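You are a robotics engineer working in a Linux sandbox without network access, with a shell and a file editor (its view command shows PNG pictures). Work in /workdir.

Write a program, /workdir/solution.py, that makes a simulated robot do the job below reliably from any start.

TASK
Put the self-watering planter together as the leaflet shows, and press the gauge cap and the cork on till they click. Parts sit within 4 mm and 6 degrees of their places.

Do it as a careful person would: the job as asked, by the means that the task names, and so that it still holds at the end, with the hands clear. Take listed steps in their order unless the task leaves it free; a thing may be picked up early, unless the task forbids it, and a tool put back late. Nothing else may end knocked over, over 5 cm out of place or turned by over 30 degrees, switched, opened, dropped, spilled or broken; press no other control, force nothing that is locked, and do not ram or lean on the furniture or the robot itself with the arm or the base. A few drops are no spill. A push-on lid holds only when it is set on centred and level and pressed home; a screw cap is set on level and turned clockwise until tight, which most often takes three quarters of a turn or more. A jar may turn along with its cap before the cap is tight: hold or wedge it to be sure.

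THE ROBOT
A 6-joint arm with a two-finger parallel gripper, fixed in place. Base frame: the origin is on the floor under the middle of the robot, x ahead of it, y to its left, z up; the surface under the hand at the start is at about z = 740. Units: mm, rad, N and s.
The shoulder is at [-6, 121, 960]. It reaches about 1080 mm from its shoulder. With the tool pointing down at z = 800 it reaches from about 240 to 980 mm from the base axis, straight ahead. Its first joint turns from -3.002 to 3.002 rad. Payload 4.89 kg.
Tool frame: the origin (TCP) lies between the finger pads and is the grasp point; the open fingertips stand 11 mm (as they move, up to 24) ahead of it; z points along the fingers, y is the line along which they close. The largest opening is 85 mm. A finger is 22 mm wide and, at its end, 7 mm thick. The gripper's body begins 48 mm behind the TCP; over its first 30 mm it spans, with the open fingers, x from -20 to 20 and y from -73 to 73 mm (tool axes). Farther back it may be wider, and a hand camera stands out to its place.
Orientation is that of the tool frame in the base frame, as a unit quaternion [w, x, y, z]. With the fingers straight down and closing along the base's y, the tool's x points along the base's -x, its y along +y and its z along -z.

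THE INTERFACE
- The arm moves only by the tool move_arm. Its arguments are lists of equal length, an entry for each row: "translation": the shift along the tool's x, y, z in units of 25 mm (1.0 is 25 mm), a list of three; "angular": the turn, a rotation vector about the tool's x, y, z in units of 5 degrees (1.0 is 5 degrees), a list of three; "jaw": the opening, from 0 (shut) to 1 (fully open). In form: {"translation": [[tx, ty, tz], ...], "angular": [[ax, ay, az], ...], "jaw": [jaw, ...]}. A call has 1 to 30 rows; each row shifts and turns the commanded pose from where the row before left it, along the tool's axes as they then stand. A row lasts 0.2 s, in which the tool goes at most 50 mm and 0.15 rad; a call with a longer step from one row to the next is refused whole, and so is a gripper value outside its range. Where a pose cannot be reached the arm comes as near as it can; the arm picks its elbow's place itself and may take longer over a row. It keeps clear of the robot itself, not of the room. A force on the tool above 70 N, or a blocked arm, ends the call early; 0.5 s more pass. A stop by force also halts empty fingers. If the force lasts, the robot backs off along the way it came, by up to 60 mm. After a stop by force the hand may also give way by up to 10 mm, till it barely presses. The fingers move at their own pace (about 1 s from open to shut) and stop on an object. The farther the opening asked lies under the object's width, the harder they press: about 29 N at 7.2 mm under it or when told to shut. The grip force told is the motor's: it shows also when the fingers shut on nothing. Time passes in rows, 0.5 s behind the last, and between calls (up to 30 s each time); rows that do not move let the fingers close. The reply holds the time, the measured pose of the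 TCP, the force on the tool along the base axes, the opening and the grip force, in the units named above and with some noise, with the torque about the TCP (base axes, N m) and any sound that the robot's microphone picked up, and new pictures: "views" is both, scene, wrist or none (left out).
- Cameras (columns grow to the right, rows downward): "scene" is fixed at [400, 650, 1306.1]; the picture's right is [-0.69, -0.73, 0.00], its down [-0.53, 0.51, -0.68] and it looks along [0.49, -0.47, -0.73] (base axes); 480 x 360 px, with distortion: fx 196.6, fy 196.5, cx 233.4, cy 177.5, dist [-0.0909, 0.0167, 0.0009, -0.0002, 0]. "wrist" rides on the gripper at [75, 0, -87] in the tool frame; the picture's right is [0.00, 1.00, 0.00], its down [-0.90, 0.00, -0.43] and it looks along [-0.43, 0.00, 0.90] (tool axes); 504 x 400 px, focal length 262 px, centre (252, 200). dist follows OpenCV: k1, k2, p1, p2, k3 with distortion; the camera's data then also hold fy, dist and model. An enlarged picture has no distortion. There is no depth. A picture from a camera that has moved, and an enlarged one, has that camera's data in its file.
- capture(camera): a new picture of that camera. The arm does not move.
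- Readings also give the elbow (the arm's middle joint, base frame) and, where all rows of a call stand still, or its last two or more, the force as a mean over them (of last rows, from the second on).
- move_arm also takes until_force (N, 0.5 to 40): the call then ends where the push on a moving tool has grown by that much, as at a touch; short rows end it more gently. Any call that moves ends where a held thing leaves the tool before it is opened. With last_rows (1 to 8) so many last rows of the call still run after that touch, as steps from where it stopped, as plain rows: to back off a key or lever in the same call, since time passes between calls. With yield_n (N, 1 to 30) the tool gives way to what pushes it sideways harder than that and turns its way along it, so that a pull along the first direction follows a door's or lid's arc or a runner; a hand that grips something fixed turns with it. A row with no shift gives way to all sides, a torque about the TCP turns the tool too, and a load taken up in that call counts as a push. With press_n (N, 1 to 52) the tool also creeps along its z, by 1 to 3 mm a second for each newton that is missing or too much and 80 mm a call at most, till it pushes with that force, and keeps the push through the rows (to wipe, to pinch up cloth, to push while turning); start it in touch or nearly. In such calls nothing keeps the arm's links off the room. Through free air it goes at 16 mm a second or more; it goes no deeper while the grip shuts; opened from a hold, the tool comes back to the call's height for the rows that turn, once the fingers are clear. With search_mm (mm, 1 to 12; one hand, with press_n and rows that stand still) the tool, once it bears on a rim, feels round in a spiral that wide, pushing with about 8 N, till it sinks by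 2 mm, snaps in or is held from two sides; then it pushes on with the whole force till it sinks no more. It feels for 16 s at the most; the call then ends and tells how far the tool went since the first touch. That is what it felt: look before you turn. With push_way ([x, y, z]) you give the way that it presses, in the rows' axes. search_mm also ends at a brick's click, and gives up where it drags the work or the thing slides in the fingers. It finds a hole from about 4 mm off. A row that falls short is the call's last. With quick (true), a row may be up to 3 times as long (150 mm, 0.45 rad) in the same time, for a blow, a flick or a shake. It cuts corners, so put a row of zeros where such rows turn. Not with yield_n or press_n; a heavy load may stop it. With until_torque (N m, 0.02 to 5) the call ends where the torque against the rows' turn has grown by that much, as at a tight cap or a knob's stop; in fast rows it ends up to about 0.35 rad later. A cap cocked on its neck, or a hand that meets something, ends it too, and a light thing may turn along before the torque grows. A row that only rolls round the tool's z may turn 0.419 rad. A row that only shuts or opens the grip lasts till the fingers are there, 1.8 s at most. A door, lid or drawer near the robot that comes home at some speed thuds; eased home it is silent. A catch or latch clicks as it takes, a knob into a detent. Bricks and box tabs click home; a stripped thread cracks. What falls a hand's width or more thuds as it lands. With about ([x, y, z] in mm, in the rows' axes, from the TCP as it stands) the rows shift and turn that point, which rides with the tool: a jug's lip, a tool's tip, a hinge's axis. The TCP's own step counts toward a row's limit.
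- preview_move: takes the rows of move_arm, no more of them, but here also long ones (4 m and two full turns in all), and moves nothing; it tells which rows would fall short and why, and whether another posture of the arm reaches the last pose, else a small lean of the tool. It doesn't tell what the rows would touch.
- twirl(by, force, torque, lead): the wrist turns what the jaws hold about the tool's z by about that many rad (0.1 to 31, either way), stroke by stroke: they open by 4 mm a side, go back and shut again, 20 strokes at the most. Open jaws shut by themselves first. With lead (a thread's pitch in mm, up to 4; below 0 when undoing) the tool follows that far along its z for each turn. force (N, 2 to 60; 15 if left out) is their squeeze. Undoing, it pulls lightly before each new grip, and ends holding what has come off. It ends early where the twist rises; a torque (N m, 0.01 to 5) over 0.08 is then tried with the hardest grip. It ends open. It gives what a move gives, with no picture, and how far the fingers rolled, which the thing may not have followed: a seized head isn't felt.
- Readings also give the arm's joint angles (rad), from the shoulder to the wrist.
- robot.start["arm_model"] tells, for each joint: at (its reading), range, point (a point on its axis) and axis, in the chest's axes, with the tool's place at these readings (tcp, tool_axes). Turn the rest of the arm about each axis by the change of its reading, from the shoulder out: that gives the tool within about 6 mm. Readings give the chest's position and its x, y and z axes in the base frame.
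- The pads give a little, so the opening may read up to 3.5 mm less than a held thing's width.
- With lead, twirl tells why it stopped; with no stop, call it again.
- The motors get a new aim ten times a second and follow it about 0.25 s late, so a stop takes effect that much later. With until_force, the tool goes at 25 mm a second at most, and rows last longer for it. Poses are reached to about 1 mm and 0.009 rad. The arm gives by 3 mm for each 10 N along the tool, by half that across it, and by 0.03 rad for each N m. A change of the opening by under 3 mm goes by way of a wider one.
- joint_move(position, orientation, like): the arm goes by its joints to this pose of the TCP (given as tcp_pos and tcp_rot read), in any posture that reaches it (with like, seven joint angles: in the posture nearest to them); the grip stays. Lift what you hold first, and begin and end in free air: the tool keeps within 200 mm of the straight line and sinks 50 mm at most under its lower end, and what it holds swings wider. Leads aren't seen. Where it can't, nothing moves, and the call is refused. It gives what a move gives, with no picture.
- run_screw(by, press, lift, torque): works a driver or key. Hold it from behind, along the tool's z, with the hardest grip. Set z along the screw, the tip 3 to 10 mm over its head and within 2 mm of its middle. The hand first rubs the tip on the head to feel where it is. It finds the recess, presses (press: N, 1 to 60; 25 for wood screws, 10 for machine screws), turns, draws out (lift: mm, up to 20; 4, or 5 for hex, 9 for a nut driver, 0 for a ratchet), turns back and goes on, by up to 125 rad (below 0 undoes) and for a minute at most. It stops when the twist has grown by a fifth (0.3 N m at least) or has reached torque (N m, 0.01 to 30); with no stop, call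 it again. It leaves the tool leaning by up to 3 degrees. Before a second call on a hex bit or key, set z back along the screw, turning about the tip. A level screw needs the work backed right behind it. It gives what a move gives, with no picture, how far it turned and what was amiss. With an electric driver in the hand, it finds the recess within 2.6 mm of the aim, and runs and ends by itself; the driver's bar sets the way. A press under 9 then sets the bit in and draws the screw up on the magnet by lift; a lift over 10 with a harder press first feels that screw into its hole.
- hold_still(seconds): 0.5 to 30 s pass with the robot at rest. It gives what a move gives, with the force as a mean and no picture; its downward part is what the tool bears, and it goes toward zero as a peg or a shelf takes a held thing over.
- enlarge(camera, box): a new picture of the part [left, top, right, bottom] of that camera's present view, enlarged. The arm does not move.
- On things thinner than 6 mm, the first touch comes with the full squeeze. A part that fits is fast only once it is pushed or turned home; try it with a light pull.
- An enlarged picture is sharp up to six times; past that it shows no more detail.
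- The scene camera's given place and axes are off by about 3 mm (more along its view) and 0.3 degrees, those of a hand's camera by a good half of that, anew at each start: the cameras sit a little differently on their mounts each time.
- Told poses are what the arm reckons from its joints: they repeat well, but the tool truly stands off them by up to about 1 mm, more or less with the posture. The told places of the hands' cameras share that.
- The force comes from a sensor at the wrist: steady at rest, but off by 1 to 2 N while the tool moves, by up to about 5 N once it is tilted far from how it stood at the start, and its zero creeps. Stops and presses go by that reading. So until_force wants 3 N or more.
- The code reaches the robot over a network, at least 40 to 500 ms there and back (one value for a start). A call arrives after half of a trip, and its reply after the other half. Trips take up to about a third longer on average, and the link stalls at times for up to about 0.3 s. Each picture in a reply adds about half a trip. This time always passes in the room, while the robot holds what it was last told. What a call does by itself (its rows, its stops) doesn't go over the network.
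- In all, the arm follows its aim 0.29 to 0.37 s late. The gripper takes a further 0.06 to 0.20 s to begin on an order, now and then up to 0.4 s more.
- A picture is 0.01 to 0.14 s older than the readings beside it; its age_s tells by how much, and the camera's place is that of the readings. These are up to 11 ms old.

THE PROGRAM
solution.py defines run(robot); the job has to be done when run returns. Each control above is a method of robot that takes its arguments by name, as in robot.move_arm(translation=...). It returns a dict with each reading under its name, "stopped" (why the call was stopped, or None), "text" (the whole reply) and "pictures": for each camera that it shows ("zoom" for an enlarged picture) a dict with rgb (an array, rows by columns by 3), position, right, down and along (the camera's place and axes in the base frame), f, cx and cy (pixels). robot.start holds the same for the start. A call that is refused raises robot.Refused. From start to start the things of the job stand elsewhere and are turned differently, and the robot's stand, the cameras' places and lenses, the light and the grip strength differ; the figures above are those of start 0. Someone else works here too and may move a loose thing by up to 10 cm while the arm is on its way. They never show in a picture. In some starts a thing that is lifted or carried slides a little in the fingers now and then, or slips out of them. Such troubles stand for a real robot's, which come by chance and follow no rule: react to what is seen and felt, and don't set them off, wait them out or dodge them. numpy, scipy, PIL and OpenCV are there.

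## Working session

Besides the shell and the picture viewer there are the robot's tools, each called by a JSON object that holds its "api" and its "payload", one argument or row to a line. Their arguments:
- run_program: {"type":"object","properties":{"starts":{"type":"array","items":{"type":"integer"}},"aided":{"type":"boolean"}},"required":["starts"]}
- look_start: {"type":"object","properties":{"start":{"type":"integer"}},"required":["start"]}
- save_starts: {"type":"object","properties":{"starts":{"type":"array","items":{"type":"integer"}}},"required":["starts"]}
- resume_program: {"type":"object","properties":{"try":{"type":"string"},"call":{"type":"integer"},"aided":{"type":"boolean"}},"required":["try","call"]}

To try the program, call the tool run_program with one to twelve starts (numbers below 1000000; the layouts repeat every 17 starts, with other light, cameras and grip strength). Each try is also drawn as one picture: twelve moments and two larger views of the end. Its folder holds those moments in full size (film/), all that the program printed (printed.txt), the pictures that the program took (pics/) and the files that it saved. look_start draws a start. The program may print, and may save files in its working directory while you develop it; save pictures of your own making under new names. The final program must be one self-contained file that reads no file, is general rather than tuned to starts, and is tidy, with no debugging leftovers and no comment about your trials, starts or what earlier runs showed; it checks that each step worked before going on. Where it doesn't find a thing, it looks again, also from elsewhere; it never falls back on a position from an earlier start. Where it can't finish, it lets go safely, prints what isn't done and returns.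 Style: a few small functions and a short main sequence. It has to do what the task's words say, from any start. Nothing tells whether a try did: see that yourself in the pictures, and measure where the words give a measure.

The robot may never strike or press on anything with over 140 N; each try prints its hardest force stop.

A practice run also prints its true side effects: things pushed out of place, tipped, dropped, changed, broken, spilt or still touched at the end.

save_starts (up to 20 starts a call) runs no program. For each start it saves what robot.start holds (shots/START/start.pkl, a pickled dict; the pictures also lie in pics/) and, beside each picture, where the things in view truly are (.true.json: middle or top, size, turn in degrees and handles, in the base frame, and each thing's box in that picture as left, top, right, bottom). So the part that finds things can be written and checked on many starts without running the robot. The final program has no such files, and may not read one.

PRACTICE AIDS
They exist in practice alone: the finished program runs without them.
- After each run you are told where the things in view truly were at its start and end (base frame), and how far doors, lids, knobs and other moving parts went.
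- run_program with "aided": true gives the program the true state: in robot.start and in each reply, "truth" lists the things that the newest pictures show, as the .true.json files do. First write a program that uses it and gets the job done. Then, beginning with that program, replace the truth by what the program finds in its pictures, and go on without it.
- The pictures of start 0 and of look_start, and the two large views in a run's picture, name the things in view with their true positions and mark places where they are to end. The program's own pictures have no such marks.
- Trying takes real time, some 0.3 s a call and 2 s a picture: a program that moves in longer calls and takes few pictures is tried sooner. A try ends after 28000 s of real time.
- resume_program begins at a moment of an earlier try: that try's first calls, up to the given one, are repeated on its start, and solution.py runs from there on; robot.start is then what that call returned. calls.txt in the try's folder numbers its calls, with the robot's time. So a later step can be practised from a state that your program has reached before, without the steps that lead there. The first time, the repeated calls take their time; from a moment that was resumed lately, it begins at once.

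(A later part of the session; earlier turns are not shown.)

```bash
cd /workdir && sed -n 420,820p solution.py
```

```text
CELL = 2.0


def likeness(view, name):
    """How much each pixel looks like the part, from 0 to 1."""
    light, warm, yellow = view.colour.transpose(2, 0, 1)
    saturation = np.hypot(warm, yellow)
    if name in COLOURS:
        hue, tolerance, full = COLOURS[name]
        off = wrap(np.degrees(np.arctan2(yellow, warm)) - hue) / tolerance
        return np.clip(1.5 * saturation / full - 0.5, 0, 1) * np.exp(-0.5 * off ** 4)
    neutral = np.clip(2 - saturation / 0.12, 0, 1)
    if name == "table":
        return (saturation < 0.07) * (light > -0.9).astype(np.float32)
    if name == "tube":
        return neutral * np.clip(-light - 0.2, 0, 1)
    return neutral * np.clip(light / 0.4 if name == "leaflet" else light + 0.3, 0, 1)


def cells(area, level):
    (x0, y0), (x1, y1) = area
    xs, ys = np.meshgrid(np.arange(x0, x1, CELL), np.arange(y0, y1, CELL))
    return np.dstack([xs, ys, 0 * xs + TABLE + level])


def from_above(views, name, grid, others):
    """The views' mean likeness on a level grid, and where any of them sees it."""
    total = count = 0
    for view in views:
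        free = view.free.copy()
        for other, pose in others.items():
            points = corners(other, pose)
            if other not in CLEAR and points[:, 2].max() > grid[0, 0, 2]:
                view.mask(free, np.maximum(points, [-np.inf, -np.inf, grid[0, 0, 2]]))
        pixels = view.pixels(grid)
        weight = sample(free, pixels) / (((grid - place_of(view.camera)) / 500) ** 2).sum(2) ** 2
        total, count = total + weight * sample(likeness(view, name), pixels), count + weight
    return (total / np.maximum(count, 1e-6)).astype(np.float32), (count > 0).astype(np.float32)


def table_outline(views, area):
    """The convex outline of the grey table top."""
    grid = cells(area, 0)
    grey = (from_above(views, "table", grid, {})[0] > 0.6).astype(np.uint8)
    _, labels, stats, _ = cv2.connectedComponentsWithStats(cv2.erode(grey, np.ones((7, 7), np.uint8)))
    top = labels == 1 + stats[1:, cv2.CC_STAT_AREA].argmax()
    return cv2.convexHull(grid[top][:, :2].astype(np.float32))[:, 0]


def has_heading(name, pose):
    return not is_round(name) or 15 < lean_of(pose) < 165


def stencils(name, rest, level):
    """For each heading that matters: the part's slice and a band round it, as two masks."""
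    half = int(np.abs(corners(name, rest)[:, :2]).max() * 1.1 / CELL) + 10
    grid = box_points(((-half * CELL,) * 2 + (level,), (half * CELL,) * 2 + (level,)), CELL)
    local = apply(inv(rest), grid.reshape(2 * half + 1, -1, 3))
    holes_show = lean_of(rest) < 1 and name != "tube"
    lathes = [lathe for lathe in SHAPES[name] if lathe.tinted and (holes_show or not lathe.hollow)]
    body = solid(lathes, local, 5 if name == "leaflet" else 0.5).astype(np.uint8)
    gap = cv2.distanceTransform(1 - body, cv2.DIST_L2, 3) * CELL
    band = (gap > 2) & (gap < 12)
    if name == "leaflet":
        band &= local[..., 2] > -8
    for yaw in range(0, 360, 6) if has_heading(name, rest) else [0]:
        spin = cv2.getRotationMatrix2D((half, half), -yaw, 1)
        yield yaw, *(cv2.warpAffine(m.astype(np.float32) / m.sum(), spin, body.shape) for m in (body, band))


def contrasts(views, name, rest, level, others, table, area):
    """For each heading: a map of how much the part's slice at that level stands out."""
    image, seen = from_above(views, name, cells(area, level), others)
    seen *= cv2.fillConvexPoly(0 * seen, ((table - area[0]) / CELL).astype(np.int32), 1)
    for yaw, *masks in stencils(name, rest, level):
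        (inner, inner_seen), (outer, outer_seen) = (
            [cv2.filter2D(layer, -1, m, borderType=cv2.BORDER_CONSTANT) for layer in (image * seen, seen)]
            for m in masks)
        yield yaw, (inner / (inner_seen + 0.01) - outer / (outer_seen + 0.01)) * np.minimum(inner_seen, 2 * outer_seen)


def candidates(views, name, rest, others, table, area):
    """A few poses in the area for each sector of headings, with the contrast that the part would have there."""
    xs, ys, _ = cells(area, 0).transpose(2, 0, 1)
    levels = [8] if name == "leaflet" else [apply(rest, (0, 0, mark))[2] for mark in MARKS[name]]
    headings = zip(*(contrasts(views, name, rest, level, others, table, area) for level in levels))
    while sector := list(islice(headings, 5)):
        layers = np.array([np.mean([layer for _, layer in slices], axis=0) for slices in sector])
        for _ in range(4):
            k, *cell = np.unravel_index(layers.argmax(), layers.shape)
            x, y = xs[tuple(cell)], ys[tuple(cell)]
            yield layers.max(), shift(x, y, TABLE) @ turn(sector[k][0][0]) @ rest
            layers[:, np.hypot(xs - x, ys - y) < 25] = -1


def recognise(views, name, rests, others, table, area):
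    """The pose of a part that rests in one of these ways somewhere in the area, or None."""
    options = [option for rest in rests for option in candidates(views, name, rest, others, table, area)]
    score, found = 0, None
    for contrast, pose in sorted(options, key=lambda option: -option[0])[:40]:
        if contrast > max(0.12, 1.25 * score) and not clashes(name, pose, others):
            pose, share = fit(views, name, pose, others, *leeway(name, pose, 14), 1)
            score, found = max((score, found), (share * contrast, pose), key=lambda result: result[0])
    return found


def leeway(name, pose, reach):
    """A frame and a spread for fitting a part that may have moved on its support."""
    frame = shift(*corners(name, pose).mean(0)) @ turn(yaw_of(pose))
    if is_round(name) and has_heading(name, pose):
        return frame, (reach, reach, 2, 0, 5, 1.3 * reach)
    return frame, (reach, reach, 0, 0, 0, 0 if is_round(name) else reach / 3)


def clashes(name, pose, others):
    points = corners(name, pose)
    points = np.vstack([points, points.mean(0)])
    return any(distance(other, at, points).min() < -8 for other, at in others.items()
               if {name, other} != {"float", "holder"})


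# ---------------------------------------------------------------- the arm

SHOULDER = np.array([60.0, 0.0, 960.0])
DOWN = turn(pitch=180)
OPEN = 85.0


def posture(tool):
    """For a pose of the tool: the first and the last joint's angle, and the centres of the three wrist joints."""
    wrist = apply(tool, (0, 0, -242))
    x, y, _ = wrist - SHOULDER
    swing = np.degrees(np.arctan2(y, x) - np.arcsin(134 / max(np.hypot(x, y), 134)))
    side = turn(swing)[:3, 1]
    link = np.cross(side, tool[:3, 2])
    link *= 100 / np.linalg.norm(link)
    roll = np.degrees(np.arctan2(link @ tool[:3, 1], link @ tool[:3, 0]))
    return swing, roll, np.array([wrist, wrist + link, wrist + link - 134 * side])


def reachable(tool):
    """Whether the arm gets there without stretching, overturning its wrist or folding onto itself."""
    _, roll, joints = posture(tool)
    outer, middle, inner = joints - SHOULDER
    cramped = np.hypot(*outer[:2]) < 280 or (inner - middle) @ tool[:3, 2] > 88
    return np.linalg.norm(inner) < 805 and abs(roll) < 165 and not cramped


def raised(tool, height):
    """The pose at that height or higher, drawn towards the base as far as the reach asks."""
    tool = shift(z=max(height - tool[2, 3], 0)) @ tool
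    inward = shift(*(SHOULDER - place_of(tool))[:2] / 80)
    while not reachable(tool) and np.hypot(*tool[:2, 3]) > 600:
        tool = inward @ tool
    return tool


def plumb(tool):
    """The same place and yaw, with the fingers straight down."""
    return shift(*place_of(tool)) @ turn(yaw_of(tool)) @ DOWN


def heading(tool):
    """The tool's yaw, counted the way that the wrist turns to get there."""
    swing, roll, _ = posture(tool)
    return swing + roll + wrap(yaw_of(tool) - swing - roll)


def between(start, goal, pace):
    """Poses up to goal, pace mm apart at most."""
    yaws = heading(start), heading(goal)
    first, last = (Rotation.from_matrix((turn(-yaw) @ p)[:3, :3]) for yaw, p in zip(yaws, (start, goal)))
    lean, way = (first.inv() * last).as_rotvec(), place_of(goal) - place_of(start)
    angle = abs(yaws[1] - yaws[0]) + np.degrees(np.linalg.norm(lean))
    count = int(max(np.linalg.norm(way) / pace, angle / min(pace, 7.5))) + 1
    for share in np.arange(1, count + 1) / count:
        pose = shift(*(place_of(start) + share * way)) @ turn(yaws[0] + share * (yaws[1] - yaws[0]))
        pose[:3, :3] = pose[:3, :3] @ (first * Rotation.from_rotvec(share * lean)).as_matrix()
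        yield pose


def route(start, goals, pace):
    return [pose for leg in zip([start, *goals], goals) for pose in between(*leg, pace)]


def roomiest(options, room, enough):
    """The first option with enough room, else the one with the most; and its room."""
    best = None
    for option in options:
        gap = room(option)
        if best is None or gap > best[1]:
            best = option, gap
        if gap >= enough:
            break
    return best or (None, -np.inf)


def hand_points(opening):
    fingers = [box_points(box, 8) for box in finger_boxes(opening)]
    return np.vstack(fingers + [box_points(box, 16) for box in BODY_BOXES])


def clearance(tool, points, things):
    """The least gap from the wrist and the points that ride with the tool to the things and the table's wall."""
    world, joints = apply(tool, points), posture(tool)[2]
    if not reachable(tool) or world[:, 2].min() < TABLE + 1:
        return -np.inf
    wall = things.table[:, 1].min() - 25
    gaps = [joints[:, 2].min() - TABLE - 70, joints[:, 1].min() - wall - 70, world[:, 1].min() - wall]
    for name, pose in things.items():
        gaps.append(distance(name, pose, joints).min() - 70)
        if distance(name, pose, world[::40]).min() < 110:
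            gaps.append(distance(name, pose, world).min())
    return min(gaps)


class Hand:
    """The gripper with its camera.

    pose is where it was measured and aim where it is commanded to be; part names what it holds,
    and held is that part's pose in the tool frame.
    """

    def __init__(self, robot):
        self.robot, self.opening, self.mount = robot, OPEN, np.eye(4)
        self.part, self.held, self.clicked = None, None, False
        self.note(robot.start)
        self.aim = self.pose
        self.lens = View(robot.start["pictures"]["wrist"], self.pose, self.width, self.mount)
        self.eye = inv(self.pose) @ self.lens.camera

    def note(self, reply):
        self.pose = shift(*reply["tcp_pos"])
        self.pose[:3, :3] = Rotation.from_quat(np.roll(reply["tcp_rot"], -1)).as_matrix()
        self.width = reply["width"]
        self.clicked |= any(sound in str(reply.get("heard")) for sound in ("snap", "click"))

    def points(self):
        """Points that span the hand and what it holds, in the tool frame."""
        points = hand_points(max(self.width, self.opening))
        return np.vstack([points, corners(self.part, self.held)]) if self.part else points

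    def follow(self, poses, **options):
        """Runs one row for each pose; tells why it stopped, if it did."""
        for batch in (poses[k:k + 30] for k in range(0, len(poses), 30)):
            rows = np.array([step_of(inv(a) @ b) for a, b in zip([self.aim, *batch], batch)])
            try:
                reply = self.robot.move_arm(translation=(rows[:, :3] / 25).tolist(), angular=(rows[:, 3:] / 5).tolist(),
                                            jaw=[self.opening / OPEN] * len(rows), **options)
            except self.robot.Refused as refusal:
                raise Trouble(f"a move was refused ({refusal})") from None
            self.note(reply)
            error = step_of(inv(batch[-1]) @ self.pose)
            lost = reply["stopped"] or "press_n" in options or np.abs(error).max() > 2.5
            self.aim = self.pose if lost else batch[-1] @ nudge(error / 4)
            if self.part and (self.width < 4 or "left the tool" in str(reply["stopped"])):
                self.part = None
                raise Trouble("it slipped out of the fingers")
            if reply["stopped"]:
                return reply["stopped"]
        return None

    def move(self, *goals, pace=40):
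        """Goes through the goals in free air and comes to rest at the last."""
        for _ in range(3):
            if stopped := self.follow(route(self.aim, goals, pace) + [goals[-1]]):
                raise Blocked(f"the arm met something ({stopped})")
            miss = np.linalg.norm(place_of(self.pose) - place_of(goals[-1]))
            if miss > 25:
                raise Trouble("it is out of reach")
            if miss < 1.5:
                return
            goals = goals[-1:]

    def lift(self, rise):
        self.move(raised(self.aim, self.aim[2, 3] + rise), pace=15)

    def travel(self, goal, things):
        """Up, across and down, by the lowest way on which hand and load pass well clear."""
        points, plans = self.points(), ([self.pose, goal], [self.pose, plumb(self.pose), plumb(goal), goal])
        ways = ([raised(pose, height) for pose in plan] for plan in plans for height in range(900, 1200, 25))
        way, _ = roomiest(ways, lambda way: min(clearance(pose, points, things) for pose in route(way[0], way, 30)), 30)
        self.move(*way, goal)

    def feel(self, goal, pace, force=6):
        """Goes towards goal till it touches something."""
        self.follow(list(between(self.aim, goal, pace)), until_force=force)

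    def press(self, force, rows, **options):
        """Presses straight down."""
        self.follow([self.aim] * rows, press_n=force, push_way=(-self.pose[2, :3]).tolist(), **options)

    def grip(self, opening):
        self.part, self.opening = None, float(min(opening, OPEN))
        self.follow([self.aim] * 2)

    def look(self, points=None):
        """A picture, enlarged round the points if any are given."""
        size = self.lens.size
        low, span = 0 * size, size
        if points is not None:
            camera = self.pose @ self.eye @ self.mount
            pixels = np.clip(self.lens.pixels(points, camera), 0, size)
            border = 12 * self.lens.f / np.linalg.norm(points.mean(0) - place_of(camera))
            span = size * np.clip(((np.ptp(pixels, axis=0) + 2 * border) / size).max(), 0.25, 1)
            low = np.clip((pixels.min(0) + pixels.max(0) - span) / 2, 0, size - span)
        reply = self.robot.enlarge(camera="wrist", box=np.rint([*low, *(low + span)]).astype(int).tolist())
        return View(reply["pictures"]["zoom"], self.pose, self.width, self.mount)

    def look_past(self, points=None):
        """Such a picture with what it holds masked."""
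        view = self.look(points)
        if self.part:
            view.mask(view.free, corners(self.part, self.pose @ self.held))
        return view


# ---------------------------------------------------------------- knowing where things are

AREA = np.array([(230, -550), (1150, 900)])
STATIONS = [(470, 420), (470, 0), (760, -20), (720, 440)]
LOOKS = (0, 70, -70)
SIGHTS = [(90, 1100), (90, 880), (0, 880), (0, 1100), (-90, 1100), (-90, 880)]
THINGS = ["trough", "leaflet", "cover", "wick", "holder", "blue", "orange", "green", "float", "cork", "tube", "cap"]
# the leans at which a fallen part comes to rest; at the first it can be laid down
FALLEN = {"wick": [90], "green": [79], "orange": [79], "blue": [79], "tube": [86.5], "float": [90, 0, 63, 117],
          "cap": [90, 180], "cork": [90, 68, 180]}


class Scene(dict):
    """The things' poses by name, with the table's outline and the parts that make up the planter."""

    def __init__(self, poses=(), table=AREA):
        super().__init__(poses)
        self.table, self.planter = table, ["trough"]

    def without(self, *names):
        return Scene({name: pose for name, pose in self.items() if name not in names}, self.table)

    def anchor(self):
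        """The part by which the planter is measured."""
        return "cover" if "cover" in self.planter else "trough"

    def standing(self, name):
        """How a thing stands, relative to the table under it."""
        heights = {"float": 6, "cover": 69 * ("cover" in self.planter)}
        return LEAFLET if name == "leaflet" else shift(z=heights.get(name, 0))

    def put(self, name, pose):
        """Notes a thing's pose; the planter keeps its ends, and its parts go along with it."""
        if name in self.planter and name in self:
            change = pose @ turn(180 * (pose[:3, 0] @ self[name][:3, 0] < 0)) @ inv(self[name])
            self.update({part: change @ self[part] for part in self.planter})
        else:
            self[name] = pose


def view_from(hand, things, x, y, height, yaw, points=None):
    """A picture from above that place, from the given height or as much higher as the things ask."""
    hand.opening = 0 if hand.part else OPEN
    tools = (raised(shift(x, y) @ turn(yaw) @ DOWN, z) for z in np.arange(height, 1150, 25))
    hand.travel(roomiest(tools, lambda tool: clearance(tool, hand.points(), things), 30)[0], things)
    return hand.look_past(points)


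def survey(hand, scene, yaw, missing=()):
    """Looks over the table and notes where the known things and the missing ones stand; returns the pictures."""
    hand.move(raised(hand.pose, 1130))
    views = [view_from(hand, scene, x, y, 1130, yaw) for x, y in STATIONS]
    if not scene:
        scene.table = table_outline(views, AREA)
    for name in THINGS:
        if name in missing or name in scene and (name not in scene.planter or name == scene.anchor()):
            others = scene.without(*scene.planter) if name in scene.planter else scene.without(name)
            pose = recognise(views, name, [scene.standing(name)], others, scene.table, AREA)
            known = agreement(views, name, scene[name], others) + 0.1 if name in scene else 0
            if pose is not None and agreement(views, name, pose, others) > known:
                scene.put(name, pose)
    return views


def explore(hand, scene):
    """Finds every thing, looking from other sides for any that doesn't show."""
    for yaw in LOOKS:
        survey(hand, scene, yaw, THINGS)
        if len(scene) == len(THINGS):
            return
    if "trough" not in scene:
        raise Trouble("the trough is not to be seen")


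def sight_trough(hand, scene, yaw, height):
    """Measures the trough from one side: three equations in its place and the camera's shift and tilt."""
    pose, middle = scene["trough"], shift(*place_of(scene["trough"]))
    x, y, _ = apply(middle @ turn(yaw), (-35 * (height > 1000), 0, 0))
    view = view_from(hand, scene, x, y, height, yaw)
    seen, _ = fit([view], "trough", pose, scene.without("trough"), middle, (10, 10, 7, 0, 0, 2), 8)
    axes, ray = view.camera[:3, :3], apply(inv(view.camera) @ seen, (0, 0, 60))
    tilts = np.radians(axes @ np.cross(np.eye(3), ray))
    return np.hstack([np.eye(3)[:, :2], -axes, tilts[:, :2]]), place_of(seen) - (0, 0, TABLE), yaw_of(seen)
```

```bash
cd /workdir && sed -n 820,1202p solution.py
```

```text
def calibrate(hand, scene):
    """Corrects the camera's told place by measuring the trough from far and near; finds the cradle's end."""
    for look in LOOKS:
        sightings = [sight_trough(hand, scene, yaw + look / 4, height) for yaw, height in SIGHTS]
        for group in (sightings, *combinations(sightings, 5)):
            terms, places, yaws = (np.array(column) for column in zip(*group))
            solution = np.linalg.lstsq(np.vstack(terms), places.ravel(), rcond=None)[0]
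            if np.abs(terms @ solution - places).max() < 1.2:
                hand.mount = nudge([*solution[2:], 0])
                pose, view = shift(*solution[:2], TABLE) @ turn(yaws[0]), hand.look()
                scene["trough"] = max(pose, pose @ turn(180), key=lambda p: agreement([view], "cradle", p, {}))
                return
        survey(hand, scene, look)
    raise Trouble("the trough can't be measured")


def track(hand, scene, name):
    """Measures a thing afresh from where the hand is; tells whether it is still about where it was."""
    view = hand.look_past(corners(name, scene[name]))
    pose, share = fit([view], name, scene[name], scene, *leeway(name, scene[name], 8))
    if share > 0.4:
        scene.put(name, pose)
    return share > 0.4


def locate(hand, scene, name):
    """Looks all over the table for a lost part, then closely at how it lies; tells whether it was found."""
    rests = [scene.standing(name)] + [resting(name, turn(pitch=lean)) for lean in FALLEN.get(name, [])]
    if name == "wick":
        rests.append(resting(name, turn(roll=90)))
    views, ruled_out = [], {}
    for yaw in LOOKS:
        views += survey(hand, scene, yaw)
        guess = recognise(views, name, rests, scene | ruled_out, scene.table, AREA)
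        if guess is None:
            continue
        low, high = np.percentile(corners(name, guess), [0, 100], axis=0) + [[-25, -25, 0], [25, 25, 0]]
        x, y, _ = (low + high) / 2
        things, bearing = Scene(scene | {name: guess}, scene.table), np.degrees(np.arctan2(y, x))
        close = [view_from(hand, things, x, y, 950, bearing + side, box_points((low, high), 500))
                 for side in (-100, -10, 80)]
        pose = recognise(close, name, rests, scene, scene.table, np.array([low[:2] - 30, high[:2] + 30]))
        if pose is not None and agreement(close, name, pose, scene) > 0.4:
            scene[name] = pose
            return True
        ruled_out = {name: guess}
    return False


# ---------------------------------------------------------------- choosing a grip

@dataclass
class Step:
    """How a part goes onto its base, and how it is held."""
    base: str
    seat: tuple             # x and z of the part's place, in the base's frame
    entry: float            # the part first meets its base this far above its place
    width: float            # the opening with the part held
    height: float           # of the fingertips above the part's underside
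    holds: tuple = tuple((0, side) for side in range(0, 360, 15))  # where along it, and from which side
    aside: tuple = (0, 0)   # in the tool frame: from there the camera sees past the part to its base
    slack: float = 8        # once it is this near its place, it is properly in
    clicks: bool = False


STEPS = {
    "wick": Step("trough", (-40, 7), 68, 30, 28, ((-10, 0), (10, 180), (-30, 0), (30, 180)), (0, 90), 1.5),
    "cover": Step("trough", (0, 69), 6, 21, 6, ((-6, 90), (-6, 270)), (-70, 0), 1.5),
    "green": Step("cover", (-108, -24), 42, 56.4, 46),
    "orange": Step("cover", (-40, -24), 42, 56.4, 44),
    "blue": Step("cover", (28, -24), 42, 56.4, 44),
    "tube": Step("cover", (128, -52), 70, 30.4, 72),
    "float": Step("tube", (0, 4), 92, 12.5, 97),
    "cap": Step("tube", (0, 88), 8, 30.4, 20, slack=5, clicks=True),
    "cork": Step("cover", (83, 22), 14, 31.4, 15.5, clicks=True),
}
# where a fallen part can be pinched: height, thickness, and the turn that makes it a pinch from top to bottom
PINCHES = {"tube": [(78, 30.4, 0), (50, 21.5, 0), (18, 21.5, 0)], "float": [(103, 12.5, 0), (16, 13.5, 0)],
           "cap": [(26, 30.4, 0), (41, 30.4, 0), (10, 30.4, 0), (25.5, 50.5, 90), (25.5, 50.5, -90)],
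           "cork": [(21.5, 31.4, 0), (14.5, 28.5, 90), (14.5, 28.5, -90)],
           "wick": [(18.5, 30, 0), (18.5, 36, 90), (18.5, 36, -90)],
           **dict.fromkeys(("green", "orange", "blue"), [(50, 56.4, 0), (20, 45.5, 0)])}
SPARES = (20, 14, 8)  # how much wider than a part the fingers come down on it, as the room allows


@dataclass
class Grip:
    """A part's pose in the tool frame, and the opening with it held."""
    held: np.ndarray
    width: float


def seat_of(scene, name):
    step = STEPS[name]
    return scene[step.base] @ shift(x=step.seat[0], z=step.seat[1])


def pinching(pinch, width):
    """The tool's pose that closes its fingertips on the origin of that frame, from its z and along its y."""
    return pinch @ DOWN @ shift(z=6 - tip_lead(width))


def upright_grips(name, pose):
    """Grips for a part that stands; the plainest come first."""
    step = STEPS[name]
    holds = sorted(step.holds, key=lambda hold: (abs(hold[0]), abs(wrap(yaw_of(pose) + hold[1] - 45))))
    for tilt, (spot, side) in product((0, -8, 8, -16, 16, -24, 24, -32, 32), holds):
        height = step.height + 6 * np.cos(np.radians(tilt)) + 11 * np.sin(np.radians(abs(tilt)))
        yield Grip(inv(pinching(shift(x=spot, z=height) @ turn(side, tilt), step.width)), step.width)


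def leaning(name, held, lean):
    """The part at that lean, turned about its axis so that the fingers that hold it point down the most."""
    spin = np.degrees(np.arctan2(held[2, 1], held[2, 0]))
    return turn(pitch=lean) @ turn(-spin if is_round(name) else 180 * round(spin / 180))


def turning_grips(name, pose, lean):
    """Grips for a fallen part that is to be set down at that lean; those that tilt the hand least come first."""
    options = []
    for rank, (height, width, roll) in enumerate(PINCHES[name] if lean else PINCHES[name][:1]):
        points = hand_points(width + 3)
        for side, tilt in product([0] if roll else range(0, 360, 15), range(-180, 180, 9)):
            tool = pose @ pinching(shift(z=height) @ turn(side, 0, roll) @ turn(pitch=tilt), width)
            if lean_of(tool) < 105 or (slant := abs(tool[2, 1])) > (0.55 if lean else 0.3):
                continue
            rise = max(TABLE + 3 - apply(tool, points[points[:, 2] > 0])[:, 2].min(), 0)
            held = inv(shift(z=rise) @ tool) @ pose
            steepest = 180 - min(lean_of(tool), lean_of(leaning(name, held, lean) @ inv(held)))
            if steepest < 75 and rise * slant < 2 and not solid(SHAPES[name], apply(inv(held), points), -0.5).any():
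                options.append((steepest + 60 * slant + 5 * rank, Grip(held, width)))
    return [grip for _, grip in sorted(options, key=lambda option: option[0])]


def room_at(tool, points, things, rise):
    """The least clearance on the way down to a pose."""
    return min(clearance(shift(z=z) @ tool, points, things) for z in np.linspace(0, rise, 4))


def placing(scene, name, held):
    """The tool's pose that brings a part, held like this, to its place; and the room there."""
    step, seat = STEPS[name], seat_of(scene, name)
    spins = range(0, 360, 90) if is_round(name) else (0, 180) if name == "wick" else (0,)
    tools = [seat @ turn(spin - is_round(name) * yaw_of(inv(held))) @ inv(held) for spin in spins]
    tools.sort(key=lambda tool: abs(wrap(yaw_of(tool) - yaw_of(seat) - 180)))
    things, points = scene.without(name, "trough", "cover", "wick", step.base), hand_points(step.width + 7)
    return roomiest(tools, lambda tool: room_at(tool, points, things, step.entry + 30), 4)


def free_spot(scene, name, near):
    """A place on the table, near that point and in easy reach, with room for the part and the hand."""
    spots = box_points(((400, scene.table[:, 1].min() + 300, TABLE + 30), (800, 700, TABLE + 30)), 25)
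    spots = spots[np.abs(np.hypot(spots[:, 0], spots[:, 1]) - 660) < 120]
    rooms = [[cv2.pointPolygonTest(scene.table, (x, y), True) for x, y, _ in spots]]
    rooms += [distance(other, pose, spots) for other, pose in scene.without(name).items()]
    lack = np.maximum(corners(name, np.eye(4))[:, 0].max() + 110 - np.min(rooms, axis=0), 0)
    x, y, _ = spots[np.argmin(10 * lack + np.linalg.norm(spots - near, axis=1))]
    return shift(x, y, TABLE)


def parking(scene, name, grip, spot, lean):
    """The tool's pose that sets a part, gripped like this, down on that spot at that lean; and the room there."""
    rest = resting(name, leaning(name, grip.held, lean))
    tools = [spot @ turn(spin) @ rest @ inv(grip.held) for spin in range(0, 360, 30)]
    # a part that lies with its top towards the robot is the easiest to stand up
    tools.sort(key=lambda tool: abs(posture(tool)[1]) + (tool @ grip.held)[:2, 2] @ spot[:2, 3])
    part = corners(name, grip.held @ inv(rest) @ shift(z=2) @ rest)
    points = np.vstack([hand_points(grip.width + SPARES[0]), part])
    return roomiest(tools, lambda tool: room_at(tool, points, scene.without(name), 60), 20)


def room_to_take(scene, name, grip, spare):
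    return room_at(scene[name] @ inv(grip.held), hand_points(grip.width + spare), scene.without(name), 75)


def choose_grip(scene, name, grips, destination):
    """The grip that leaves room both where the part is and where it is going, or None."""
    def room(grip):
        gap = room_to_take(scene, name, grip, SPARES[-1])
        return min(gap, 3.5 * destination(grip)[1]) if gap > -2 else gap

    grip, gap = roomiest(grips, room, 14)
    return grip if gap > -2 else None


# ---------------------------------------------------------------- handling a part

def take(hand, scene, name, grip):
    """Grips a part and lifts it."""
    if grip is None:
        del scene[name]
        raise Trouble("there is no room to take it")
    spare, _ = roomiest(SPARES, lambda spare: room_to_take(scene, name, grip, spare), 3)
    hand.opening = grip.width + spare
    hand.travel(shift(z=75) @ scene[name] @ inv(grip.held), scene)
    there = track(hand, scene, name)
    goal = scene.pop(name) @ inv(grip.held)
    if not there:
        raise Trouble("it is no longer where it was")
    hand.move(shift(z=45) @ goal)
    hand.feel(goal, 5)
    if hand.pose[2, 3] < goal[2, 3] + 4:
        hand.grip(0)
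    if abs(hand.width - grip.width) > 3:
        hand.grip(grip.width + spare)
        hand.lift(75)
        raise Trouble("the fingers missed it")
    hand.part, hand.held, hand.clicked = name, grip.held, False
    hand.lift(50)


def measure_held(hand, scene):
    """Notes how the part sits in the fingers now; they centre it, so a sideways offset is the camera's."""
    name, pose = hand.part, hand.pose @ hand.held
    pinch = hand.pose @ shift(z=tip_lead(hand.width) - 6)
    spread = (5, 1.5, 11, 1, 12, 0 if is_round(name) else 1)
    seen, _ = fit([hand.look(corners(name, pose))], name, pose, scene, pinch, spread, 16)
    slide = nudge(step_of(inv(pinch) @ seen @ inv(pose) @ pinch) * (1, 0, 1, 0, 1, 1))
    hand.held = inv(hand.pose) @ pinch @ slide @ inv(pinch) @ pose


def let_down(hand):
    """Lowers the held part till it touches, and lets go."""
    gap = corners(hand.part, hand.pose @ hand.held)[:, 2].min() - TABLE
    hand.feel(shift(z=-gap - 12) @ hand.pose, 1.5, 4)
    hand.grip(hand.width + SPARES[0])
    hand.lift(75)


def set_down(hand, scene, spot, lean=0):
    """Sets the held part down on the table."""
    name = hand.part
    hand.travel(shift(z=60) @ parking(scene, name, Grip(hand.held, hand.width), spot, lean)[0], scene)
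    measure_held(hand, scene)
    goal = parking(scene, name, Grip(hand.held, hand.width), spot, lean)[0]
    hand.travel(shift(z=30) @ goal, scene)
    hand.move(shift(z=12) @ goal, pace=10)
    let_down(hand)
    scene[name] = goal @ hand.held


def stand_up(hand, scene, name):
    """Stands a fallen part on its foot; where no grip allows that, moves it into the open, half turned."""
    spot = free_spot(scene, name, place_of(scene[name]))
    for lean in (0, FALLEN[name][0]):
        grips = turning_grips(name, scene[name], lean)
        grip = choose_grip(scene, name, grips, lambda grip: parking(scene, name, grip, spot, lean))
        if grip is not None:
            break
    take(hand, scene, name, grip)
    set_down(hand, scene, spot, lean)


def bring(hand, scene, name):
    """Carries the held part over the planter and measures where that stands."""
    step = STEPS[name]
    for yaw, rise in zip(LOOKS, (120, 170, 220)):
        tool = plumb(placing(scene, name, hand.held)[0]) @ shift(*step.aside)
        hand.travel(raised(tool, tool[2, 3] + step.entry + rise), scene)
        if track(hand, scene, scene.anchor()):
            return
        survey(hand, scene, yaw)
    raise Trouble("the planter is not to be seen")


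def insert(hand, step, goal, attempt):
    """Lowers the held part by touch, feeling round for the way in on later attempts; tells whether it got there."""
    def within(gap):
        return hand.clicked or hand.pose[2, 3] - goal[2, 3] < gap

    hand.move(shift(z=step.entry + 12) @ goal, shift(z=step.entry + 4) @ goal, pace=10)
    for force in (6, 9, 12):
        hand.feel(shift(z=-5) @ goal, 1.7, force)
        if within(step.slack if step.clicks else 1.5):
            return True
    if attempt and not within(step.slack):
        hand.press(12, 3, search_mm=2)
    return within(step.slack + 0.5 * attempt)


def press_on_top(hand, scene, name):
    """Presses a part home with the shut fingertips."""
    top = apply(seat_of(scene, name), (0, 0, SHAPES[name][0].z[-1] + tip_lead(0)))
    tool = shift(*top) @ turn(yaw_of(hand.pose)) @ DOWN
    hand.move(shift(z=50) @ tool, pace=15)
    hand.grip(0)
    hand.feel(shift(z=-3) @ tool, 2.5)
    hand.press(45, 10)
    hand.lift(50)


def put_in(hand, scene, name):
    """Takes a standing part to its place, presses it on if it is to click, and lets go of it there."""
    step = STEPS[name]
    grips = upright_grips(name, scene[name])
    take(hand, scene, name, choose_grip(scene, name, grips, lambda grip: placing(scene, name, grip.held)))
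    for attempt in range(4):
        bring(hand, scene, name)
        hand.move(shift(z=step.entry + 30) @ placing(scene, name, hand.held)[0], pace=25)
        measure_held(hand, scene)
        goal = placing(scene, name, hand.held)[0]
        if insert(hand, step, goal, attempt):
            break
        hand.lift(goal[2, 3] + step.entry + 40 - hand.pose[2, 3])
    else:
        raise Trouble("it won't go in")
    if step.clicks:
        hand.press(25, 10)
    hand.grip(step.width + 7)
    hand.lift(goal[2, 3] + step.entry + 40 - hand.pose[2, 3])
    if step.clicks and not hand.clicked:
        press_on_top(hand, scene, name)


def is_seated(hand, scene, name):
    """Looks at a part's place from two sides; tells whether the part sits there as it should."""
    seat = seat_of(scene, name)
    points = corners(name, seat)
    views = [view_from(hand, scene, *place_of(seat)[:2], points[:, 2].max() + 90, yaw, points) for yaw in (90, 0)]
    middle = shift(*apply(seat, (0, 0, STEPS[name].height)))
    pose, share = fit(views, name, seat, scene, middle, (5, 5, 6, 4, 4, 0 if is_round(name) else 2), 8)
    if share < 0.5:
        return False
    x, y, z = place_of(inv(middle) @ pose @ inv(seat) @ middle)
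    seated = max(np.hypot(x, y), z) < 4 and (hand.clicked if STEPS[name].clicks else lean_of(pose) < 6)
    scene[name] = seat if seated else pose
    return seated


# ---------------------------------------------------------------- the job

def free_hand(hand, scene):
    if hand.part:
        set_down(hand, scene, free_spot(scene, hand.part, place_of(hand.pose)))


def install(hand, scene, name):
    """Works on one part until it is seen in its place."""
    for _ in range(10):
        try:
            free_hand(hand, scene)
            found = name in scene or locate(hand, scene, name)
            if found and lean_of(scene[name]) > 30:
                stand_up(hand, scene, name)
                continue
            if found:
                put_in(hand, scene, name)
            if is_seated(hand, scene, name):
                scene.planter.append(name)
                return
            if not found and name not in scene:
                break
        except Blocked:
            raise
        except Trouble as trouble:
            print(f"{name}: {trouble}")
    raise Trouble(f"the {name} could not be put in")


def withdraw(hand, scene):
    """Leaves the hand empty and well above the table."""
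    with suppress(Trouble):
        free_hand(hand, scene)
    with suppress(Trouble):
        if hand.part:
            let_down(hand)
    with suppress(Trouble):
        hand.move(raised(hand.pose, 1050))


def run(robot):
    hand, scene = Hand(robot), Scene()
    try:
        explore(hand, scene)
        calibrate(hand, scene)
        for name in STEPS:
            install(hand, scene, name)
    except Trouble as trouble:
        print(f"Stopped: {trouble}. Not done: {', '.join(name for name in STEPS if name not in scene.planter)}.")
    finally:
        withdraw(hand, scene)
```

{"api": "run_program", "payload": {
  "starts": [100,101,102,103,104,105,106,107,108,109],
  "aided": false
}}

```text
start 100: the program ran to its end; ended at 410 s after 199 calls; force stops 0; side effects: none; picture: runs/032_start100/film.png
truly, at the start (base frame, mm): clay wick middle [404.0, 328.0, 758.0], turned -139.0 degrees; bamboo cover middle [567.0, 174.0, 758.0], turned -90.0 degrees; green potted succulent middle [706.0, -150.0, 795.0], turned -71.0 degrees; orange potted succulent middle [822.0, 132.0, 782.0], turned 82.0 degrees; blue potted succulent middle [707.0, -44.0, 789.0], turned -101.0 degrees; gauge tube middle [629.0, -37.0, 788.0], turned 22.0 degrees; red float middle [867.0, -77.0, 803.0], turned -96.0 degrees; gauge cap middle [669.0, 641.0, 765.0], turned 75.0 degrees; filler cork middle [615.0, 552.0, 755.0], turned 24.0 degrees; ceramic trough middle [720.0, 200.0, 777.0], turned -90.0 degrees
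truly, at the end (base frame, mm): bamboo cover middle [720.0, 200.0, 827.0], turned -90.0 degrees; green potted succulent middle [720.0, 308.0, 840.0], turned -25.0 degrees; orange potted succulent middle [721.0, 239.0, 827.0], turned 157.0 degrees; blue potted succulent middle [721.0, 172.0, 834.0], turned -57.0 degrees; gauge tube middle [721.0, 72.0, 805.0], turned 66.0 degrees; red float middle [721.0, 72.0, 818.0], turned -51.0 degrees; gauge cap middle [721.0, 72.0, 871.0], turned 120.0 degrees; filler cork middle [720.0, 117.0, 846.0], turned 69.0 degrees; ceramic trough middle [720.0, 200.0, 777.0], turned -90.0 degrees; gauge holder middle [871.0, -45.0, 758.0], turned -96.0 degrees; planter leaflet middle [987.0, 261.0, 873.0], turned -86.0 degrees

start 101: the program ran to its end; ended at 339 s after 125 calls; force stops 0; side effects: none; picture: runs/032_start101/film.png
truly, at the start (base frame, mm): clay wick middle [707.0, 653.0, 758.0], turned -23.0 degrees; bamboo cover middle [503.0, 147.0, 758.0], turned -98.0 degrees; green potted succulent middle [873.0, -20.0, 795.0], turned 81.0 degrees; orange potted succulent middle [798.0, -141.0, 782.0], turned 3.0 degrees; blue potted succulent middle [630.0, -19.0, 789.0], turned -88.0 degrees; gauge tube middle [765.0, 262.0, 788.0], turned 99.0 degrees; red float middle [767.0, 11.0, 803.0], turned -90.0 degrees; gauge cap middle [759.0, 325.0, 765.0], turned -145.0 degrees; filler cork middle [732.0, 536.0, 755.0], turned 63.0 degrees; gauge holder middle [767.0, 43.0, 758.0], turned -90.0 degrees; ceramic trough middle [670.0, 200.0, 777.0], turned -90.0 degrees
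truly, at the end (base frame, mm): clay wick middle [670.0, 240.0, 765.0], turned 90.0 degrees; bamboo cover middle [670.0, 201.0, 827.0], turned -90.0 degrees; green potted succulent middle [806.0, 33.0, 794.0], turned 81.0 degrees; orange potted succulent middle [798.0, -141.0, 782.0], turned 3.0 degrees; blue potted succulent middle [630.0, -19.0, 789.0], turned -88.0 degrees; gauge tube middle [765.0, 262.0, 788.0], turned 99.0 degrees; red float middle [759.0, 12.0, 803.0], turned -94.0 degrees; gauge cap middle [759.0, 325.0, 765.0], turned -145.0 degrees; filler cork middle [732.0, 536.0, 755.0], turned 63.0 degrees; ceramic trough middle [670.0, 200.0, 777.0], turned -90.0 degrees; planter leaflet middle [955.0, 282.0, 873.0], turned -90.0 degrees; gauge holder middle [760.0, 44.0, 758.0], turned -93.0 degrees
green: it slipped out of the fingers
Stopped: the green could not be put in. Not done: green, orange, blue, tube, float, cap, cork.

start 102: the program ran to its end; ended at 505 s after 219 calls; force stops 0; side effects: none; picture: runs/032_start102/film.png
truly, at the start (base frame, mm): clay wick middle [615.0, 543.0, 758.0], turned -33.0 degrees; bamboo cover middle [635.0, 296.0, 758.0], turned -92.0 degrees; green potted succulent middle [504.0, -18.0, 795.0], turned 106.0 degrees; orange potted succulent middle [460.0, 153.0, 782.0], turned -141.0 degrees; blue potted succulent middle [728.0, -102.0, 789.0], turned 107.0 degrees; gauge tube middle [576.0, 21.0, 788.0], turned 140.0 degrees; red float middle [909.0, 49.0, 803.0], turned -128.0 degrees; gauge cap middle [860.0, 397.0, 765.0], turned -57.0 degrees; filler cork middle [827.0, 567.0, 755.0], turned -174.0 degrees
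truly, at the end (base frame, mm): bamboo cover middle [770.0, 300.0, 827.0], turned -90.0 degrees; green potted succulent middle [770.0, 409.0, 840.0], turned 150.0 degrees; orange potted succulent middle [770.0, 340.0, 827.0], turned -95.0 degrees; blue potted succulent middle [770.0, 273.0, 834.0], turned 153.0 degrees; gauge tube middle [770.0, 172.0, 805.0], turned -175.0 degrees; red float middle [771.0, 173.0, 818.0], turned -84.0 degrees; gauge cap middle [770.0, 172.0, 871.0], turned -147.0 degrees; filler cork middle [770.0, 217.0, 846.0], turned -129.0 degrees; ceramic trough middle [770.0, 300.0, 777.0], turned -90.0 degrees; gauge holder middle [929.0, 74.0, 758.0], turned -128.0 degrees; planter leaflet middle [1034.0, 422.0, 873.0], turned -86.0 degrees
cover: the fingers missed it

start 103: the program ran to its end; ended at 450 s after 202 calls; force stops 0; side effects: none; picture: runs/032_start103/film.png
truly, at the start (base frame, mm): clay wick middle [752.0, 491.0, 758.0], turned -1.0 degrees; bamboo cover middle [455.0, 297.0, 758.0], turned -108.0 degrees; green potted succulent middle [546.0, -103.0, 795.0], turned -87.0 degrees; orange potted succulent middle [779.0, -172.0, 782.0], turned -114.0 degrees; blue potted succulent middle [610.0, 207.0, 789.0], turned 42.0 degrees; gauge tube middle [764.0, -9.0, 788.0], turned -166.0 degrees; red float middle [691.0, -73.0, 803.0], turned -93.0 degrees; gauge cap middle [616.0, 371.0, 765.0], turned 123.0 degrees; filler cork middle [710.0, 606.0, 755.0], turned -68.0 degrees; gauge holder middle [694.0, -41.0, 758.0], turned -93.0 degrees
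truly, at the end (base frame, mm): bamboo cover middle [720.0, 200.0, 827.0], turned -90.0 degrees; green potted succulent middle [719.0, 308.0, 840.0], turned -41.0 degrees; orange potted succulent middle [720.0, 239.0, 827.0], turned -69.0 degrees; blue potted succulent middle [721.0, 171.0, 834.0], turned 102.0 degrees; gauge tube middle [720.0, 72.0, 805.0], turned -121.0 degrees; red float middle [720.0, 72.0, 818.0], turned -48.0 degrees; gauge cap middle [720.0, 72.0, 871.0], turned -176.0 degrees; filler cork middle [720.0, 117.0, 845.0], turned -23.0 degrees; ceramic trough middle [720.0, 200.0, 777.0], turned -90.0 degrees; gauge holder middle [694.0, -41.0, 758.0], turned -93.0 degrees; planter leaflet middle [971.0, 382.0, 873.0], turned -90.0 degrees

start 104: the program ran to its end; ended at 457 s after 197 calls; force stops 0; side effects: none; picture: runs/032_start104/film.png
truly, at the start (base frame, mm): clay wick middle [803.0, 567.0, 758.0], turned -24.0 degrees; bamboo cover middle [406.0, 208.0, 758.0], turned 8.0 degrees; green potted succulent middle [565.0, 11.0, 795.0], turned 129.0 degrees; orange potted succulent middle [643.0, -129.0, 782.0], turned -16.0 degrees; blue potted succulent middle [442.0, 24.0, 789.0], turned -96.0 degrees; gauge tube middle [539.0, -188.0, 788.0], turned 42.0 degrees; red float middle [771.0, -143.0, 803.0], turned -88.0 degrees; gauge cap middle [566.0, 332.0, 765.0], turned -83.0 degrees; filler cork middle [679.0, 351.0, 755.0], turned 163.0 degrees; ceramic trough middle [670.0, 150.0, 777.0], turned -90.0 degrees; planter leaflet middle [899.0, 235.0, 873.0], turned -88.0 degrees; gauge holder middle [771.0, -111.0, 758.0], turned -88.0 degrees
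truly, at the end (base frame, mm): bamboo cover middle [670.0, 151.0, 827.0], turned -90.0 degrees; green potted succulent middle [671.0, 258.0, 840.0], turned 173.0 degrees; orange potted succulent middle [671.0, 190.0, 827.0], turned 29.0 degrees; blue potted succulent middle [671.0, 122.0, 834.0], turned -52.0 degrees; gauge tube middle [671.0, 23.0, 805.0], turned 87.0 degrees; red float middle [671.0, 22.0, 818.0], turned -44.0 degrees; gauge cap middle [671.0, 23.0, 871.0], turned -12.0 degrees; filler cork middle [670.0, 67.0, 846.0], turned -32.0 degrees; ceramic trough middle [670.0, 150.0, 777.0], turned -90.0 degrees; gauge holder middle [771.0, -111.0, 758.0], turned -88.0 degrees; planter leaflet middle [899.0, 235.0, 873.0], turned -88.0 degrees

start 105: the program ran to its end; ended at 537 s after 227 calls; force stops 0; side effects: none; picture: runs/032_start105/film.png
truly, at the start (base frame, mm): clay wick middle [579.0, 605.0, 758.0], turned -129.0 degrees; bamboo cover middle [444.0, 367.0, 758.0], turned -26.0 degrees; green potted succulent middle [715.0, -51.0, 795.0], turned -95.0 degrees; orange potted succulent middle [526.0, 105.0, 782.0], turned 76.0 degrees; blue potted succulent middle [623.0, 7.0, 789.0], turned 66.0 degrees; gauge tube middle [581.0, -73.0, 788.0], turned -161.0 degrees; red float middle [792.0, -63.0, 803.0], turned -104.0 degrees; gauge cap middle [792.0, 678.0, 765.0], turned 44.0 degrees; filler cork middle [732.0, 564.0, 755.0], turned 141.0 degrees
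truly, at the end (base frame, mm): bamboo cover middle [720.0, 251.0, 827.0], turned -90.0 degrees; green potted succulent middle [721.0, 358.0, 840.0], turned -50.0 degrees; orange potted succulent middle [721.0, 290.0, 827.0], turned 123.0 degrees; blue potted succulent middle [720.0, 222.0, 834.0], turned 111.0 degrees; gauge tube middle [720.0, 123.0, 805.0], turned -128.0 degrees; red float middle [720.0, 123.0, 818.0], turned -59.0 degrees; gauge cap middle [720.0, 123.0, 871.0], turned 90.0 degrees; filler cork middle [720.0, 168.0, 846.0], turned -174.0 degrees; ceramic trough middle [720.0, 250.0, 777.0], turned -90.0 degrees; planter leaflet middle [951.0, 339.0, 873.0], turned -104.0 degrees; gauge holder middle [800.0, -32.0, 758.0], turned -104.0 degrees
orange: it slipped out of the fingers

start 106: the program ran to its end; ended at 432 s after 204 calls; force stops 0; side effects: none; picture: runs/032_start106/film.png
truly, at the start (base frame, mm): clay wick middle [648.0, 524.0, 758.0], turned 28.0 degrees; bamboo cover middle [437.0, 187.0, 758.0], turned -62.0 degrees; green potted succulent middle [639.0, 4.0, 795.0], turned -128.0 degrees; orange potted succulent middle [630.0, -142.0, 782.0], turned -71.0 degrees; blue potted succulent middle [721.0, -112.0, 789.0], turned 76.0 degrees; gauge tube middle [760.0, 327.0, 788.0], turned -149.0 degrees; red float middle [765.0, 16.0, 803.0], turned -89.0 degrees; gauge cap middle [766.0, 420.0, 765.0], turned -9.0 degrees; filler cork middle [455.0, 553.0, 755.0], turned 100.0 degrees; gauge holder middle [765.0, 48.0, 758.0], turned -89.0 degrees; ceramic trough middle [670.0, 250.0, 777.0], turned -90.0 degrees
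truly, at the end (base frame, mm): bamboo cover middle [670.0, 250.0, 827.0], turned -90.0 degrees; green potted succulent middle [671.0, 357.0, 840.0], turned -83.0 degrees; orange potted succulent middle [671.0, 289.0, 827.0], turned -31.0 degrees; blue potted succulent middle [671.0, 221.0, 834.0], turned 121.0 degrees; gauge tube middle [670.0, 121.0, 805.0], turned -89.0 degrees; red float middle [670.0, 121.0, 818.0], turned -45.0 degrees; gauge cap middle [670.0, 121.0, 871.0], turned 80.0 degrees; filler cork middle [670.0, 167.0, 846.0], turned 145.0 degrees; ceramic trough middle [670.0, 250.0, 777.0], turned -90.0 degrees; gauge holder middle [765.0, 48.0, 758.0], turned -89.0 degrees; planter leaflet middle [938.0, 265.0, 873.0], turned -95.0 degrees

start 107: the program ran to its end; ended at 417 s after 200 calls; force stops 0; side effects: none; picture: runs/032_start107/film.png
truly, at the start (base frame, mm): clay wick middle [482.0, 529.0, 758.0], turned -9.0 degrees; bamboo cover middle [548.0, 189.0, 758.0], turned -41.0 degrees; green potted succulent middle [780.0, 82.0, 795.0], turned 56.0 degrees; orange potted succulent middle [587.0, -16.0, 782.0], turned 34.0 degrees; blue potted succulent middle [695.0, -91.0, 789.0], turned -86.0 degrees; gauge tube middle [883.0, 357.0, 788.0], turned 168.0 degrees; red float middle [909.0, 25.0, 803.0], turned -62.0 degrees; gauge cap middle [632.0, 444.0, 765.0], turned 111.0 degrees; filler cork middle [814.0, 517.0, 755.0], turned 86.0 degrees; ceramic trough middle [770.0, 300.0, 777.0], turned -90.0 degrees
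truly, at the end (base frame, mm): bamboo cover middle [771.0, 299.0, 827.0], turned -90.0 degrees; green potted succulent middle [771.0, 407.0, 840.0], turned 86.0 degrees; orange potted succulent middle [771.0, 339.0, 827.0], turned 79.0 degrees; blue potted succulent middle [771.0, 270.0, 834.0], turned -41.0 degrees; gauge tube middle [771.0, 171.0, 805.0], turned -162.0 degrees; red float middle [771.0, 170.0, 818.0], turned -18.0 degrees; gauge cap middle [771.0, 171.0, 871.0], turned 157.0 degrees; filler cork middle [771.0, 216.0, 846.0], turned -109.0 degrees; ceramic trough middle [770.0, 300.0, 777.0], turned -90.0 degrees; gauge holder middle [894.0, 54.0, 758.0], turned -62.0 degrees; planter leaflet middle [1032.0, 420.0, 873.0], turned -89.0 degrees

start 108: the program ran to its end; ended at 443 s after 198 calls; force stops 0; side effects: none; picture: runs/032_start108/film.png
truly, at the start (base frame, mm): clay wick middle [390.0, 564.0, 758.0], turned 138.0 degrees; bamboo cover middle [461.0, 214.0, 758.0], turned -79.0 degrees; green potted succulent middle [876.0, -92.0, 795.0], turned 141.0 degrees; orange potted succulent middle [683.0, -127.0, 782.0], turned 93.0 degrees; blue potted succulent middle [508.0, -60.0, 789.0], turned -99.0 degrees; gauge tube middle [714.0, -261.0, 788.0], turned -126.0 degrees; red float middle [773.0, -101.0, 803.0], turned -85.0 degrees; gauge cap middle [679.0, 463.0, 765.0], turned -53.0 degrees; filler cork middle [642.0, 399.0, 755.0], turned 4.0 degrees; ceramic trough middle [670.0, 150.0, 777.0], turned -90.0 degrees; gauge holder middle [770.0, -69.0, 758.0], turned -85.0 degrees
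truly, at the end (base frame, mm): bamboo cover middle [671.0, 150.0, 827.0], turned -90.0 degrees; green potted succulent middle [671.0, 258.0, 840.0], turned -174.0 degrees; orange potted succulent middle [670.0, 190.0, 827.0], turned 138.0 degrees; blue potted succulent middle [671.0, 122.0, 834.0], turned -55.0 degrees; gauge tube middle [670.0, 22.0, 805.0], turned -81.0 degrees; red float middle [670.0, 23.0, 818.0], turned -40.0 degrees; gauge cap middle [670.0, 22.0, 871.0], turned -9.0 degrees; filler cork middle [670.0, 67.0, 846.0], turned 48.0 degrees; ceramic trough middle [670.0, 150.0, 777.0], turned -90.0 degrees; gauge holder middle [770.0, -69.0, 758.0], turned -85.0 degrees; planter leaflet middle [878.0, 318.0, 873.0], turned -80.0 degrees

start 109: the program ran to its end; ended at 436 s after 206 calls; force stops 0; side effects: none; picture: runs/032_start109/film.png
truly, at the start (base frame, mm): clay wick middle [796.0, 602.0, 758.0], turned 35.0 degrees; bamboo cover middle [432.0, 92.0, 758.0], turned 25.0 degrees; green potted succulent middle [654.0, -78.0, 795.0], turned 89.0 degrees; orange potted succulent middle [862.0, -108.0, 782.0], turned 178.0 degrees; blue potted succulent middle [489.0, -207.0, 789.0], turned 67.0 degrees; gauge tube middle [497.0, -104.0, 788.0], turned 118.0 degrees; red float middle [785.0, -50.0, 803.0], turned -88.0 degrees; gauge cap middle [384.0, 424.0, 765.0], turned -26.0 degrees; filler cork middle [523.0, 267.0, 755.0], turned -31.0 degrees; ceramic trough middle [670.0, 200.0, 777.0], turned -90.0 degrees; gauge holder middle [784.0, -18.0, 758.0], turned -88.0 degrees; planter leaflet middle [939.0, 205.0, 873.0], turned -91.0 degrees
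truly, at the end (base frame, mm): bamboo cover middle [671.0, 200.0, 827.0], turned -90.0 degrees; green potted succulent middle [672.0, 308.0, 840.0], turned 134.0 degrees; orange potted succulent middle [672.0, 240.0, 827.0], turned -137.0 degrees; blue potted succulent middle [671.0, 171.0, 834.0], turned 112.0 degrees; gauge tube middle [671.0, 72.0, 805.0], turned 161.0 degrees; red float middle [671.0, 71.0, 818.0], turned -43.0 degrees; gauge cap middle [671.0, 72.0, 871.0], turned 19.0 degrees; filler cork middle [671.0, 117.0, 846.0], turned 13.0 degrees; ceramic trough middle [670.0, 200.0, 777.0], turned -90.0 degrees; gauge holder middle [784.0, -18.0, 758.0], turned -88.0 degrees; planter leaflet middle [939.0, 205.0, 873.0], turned -91.0 degrees
```

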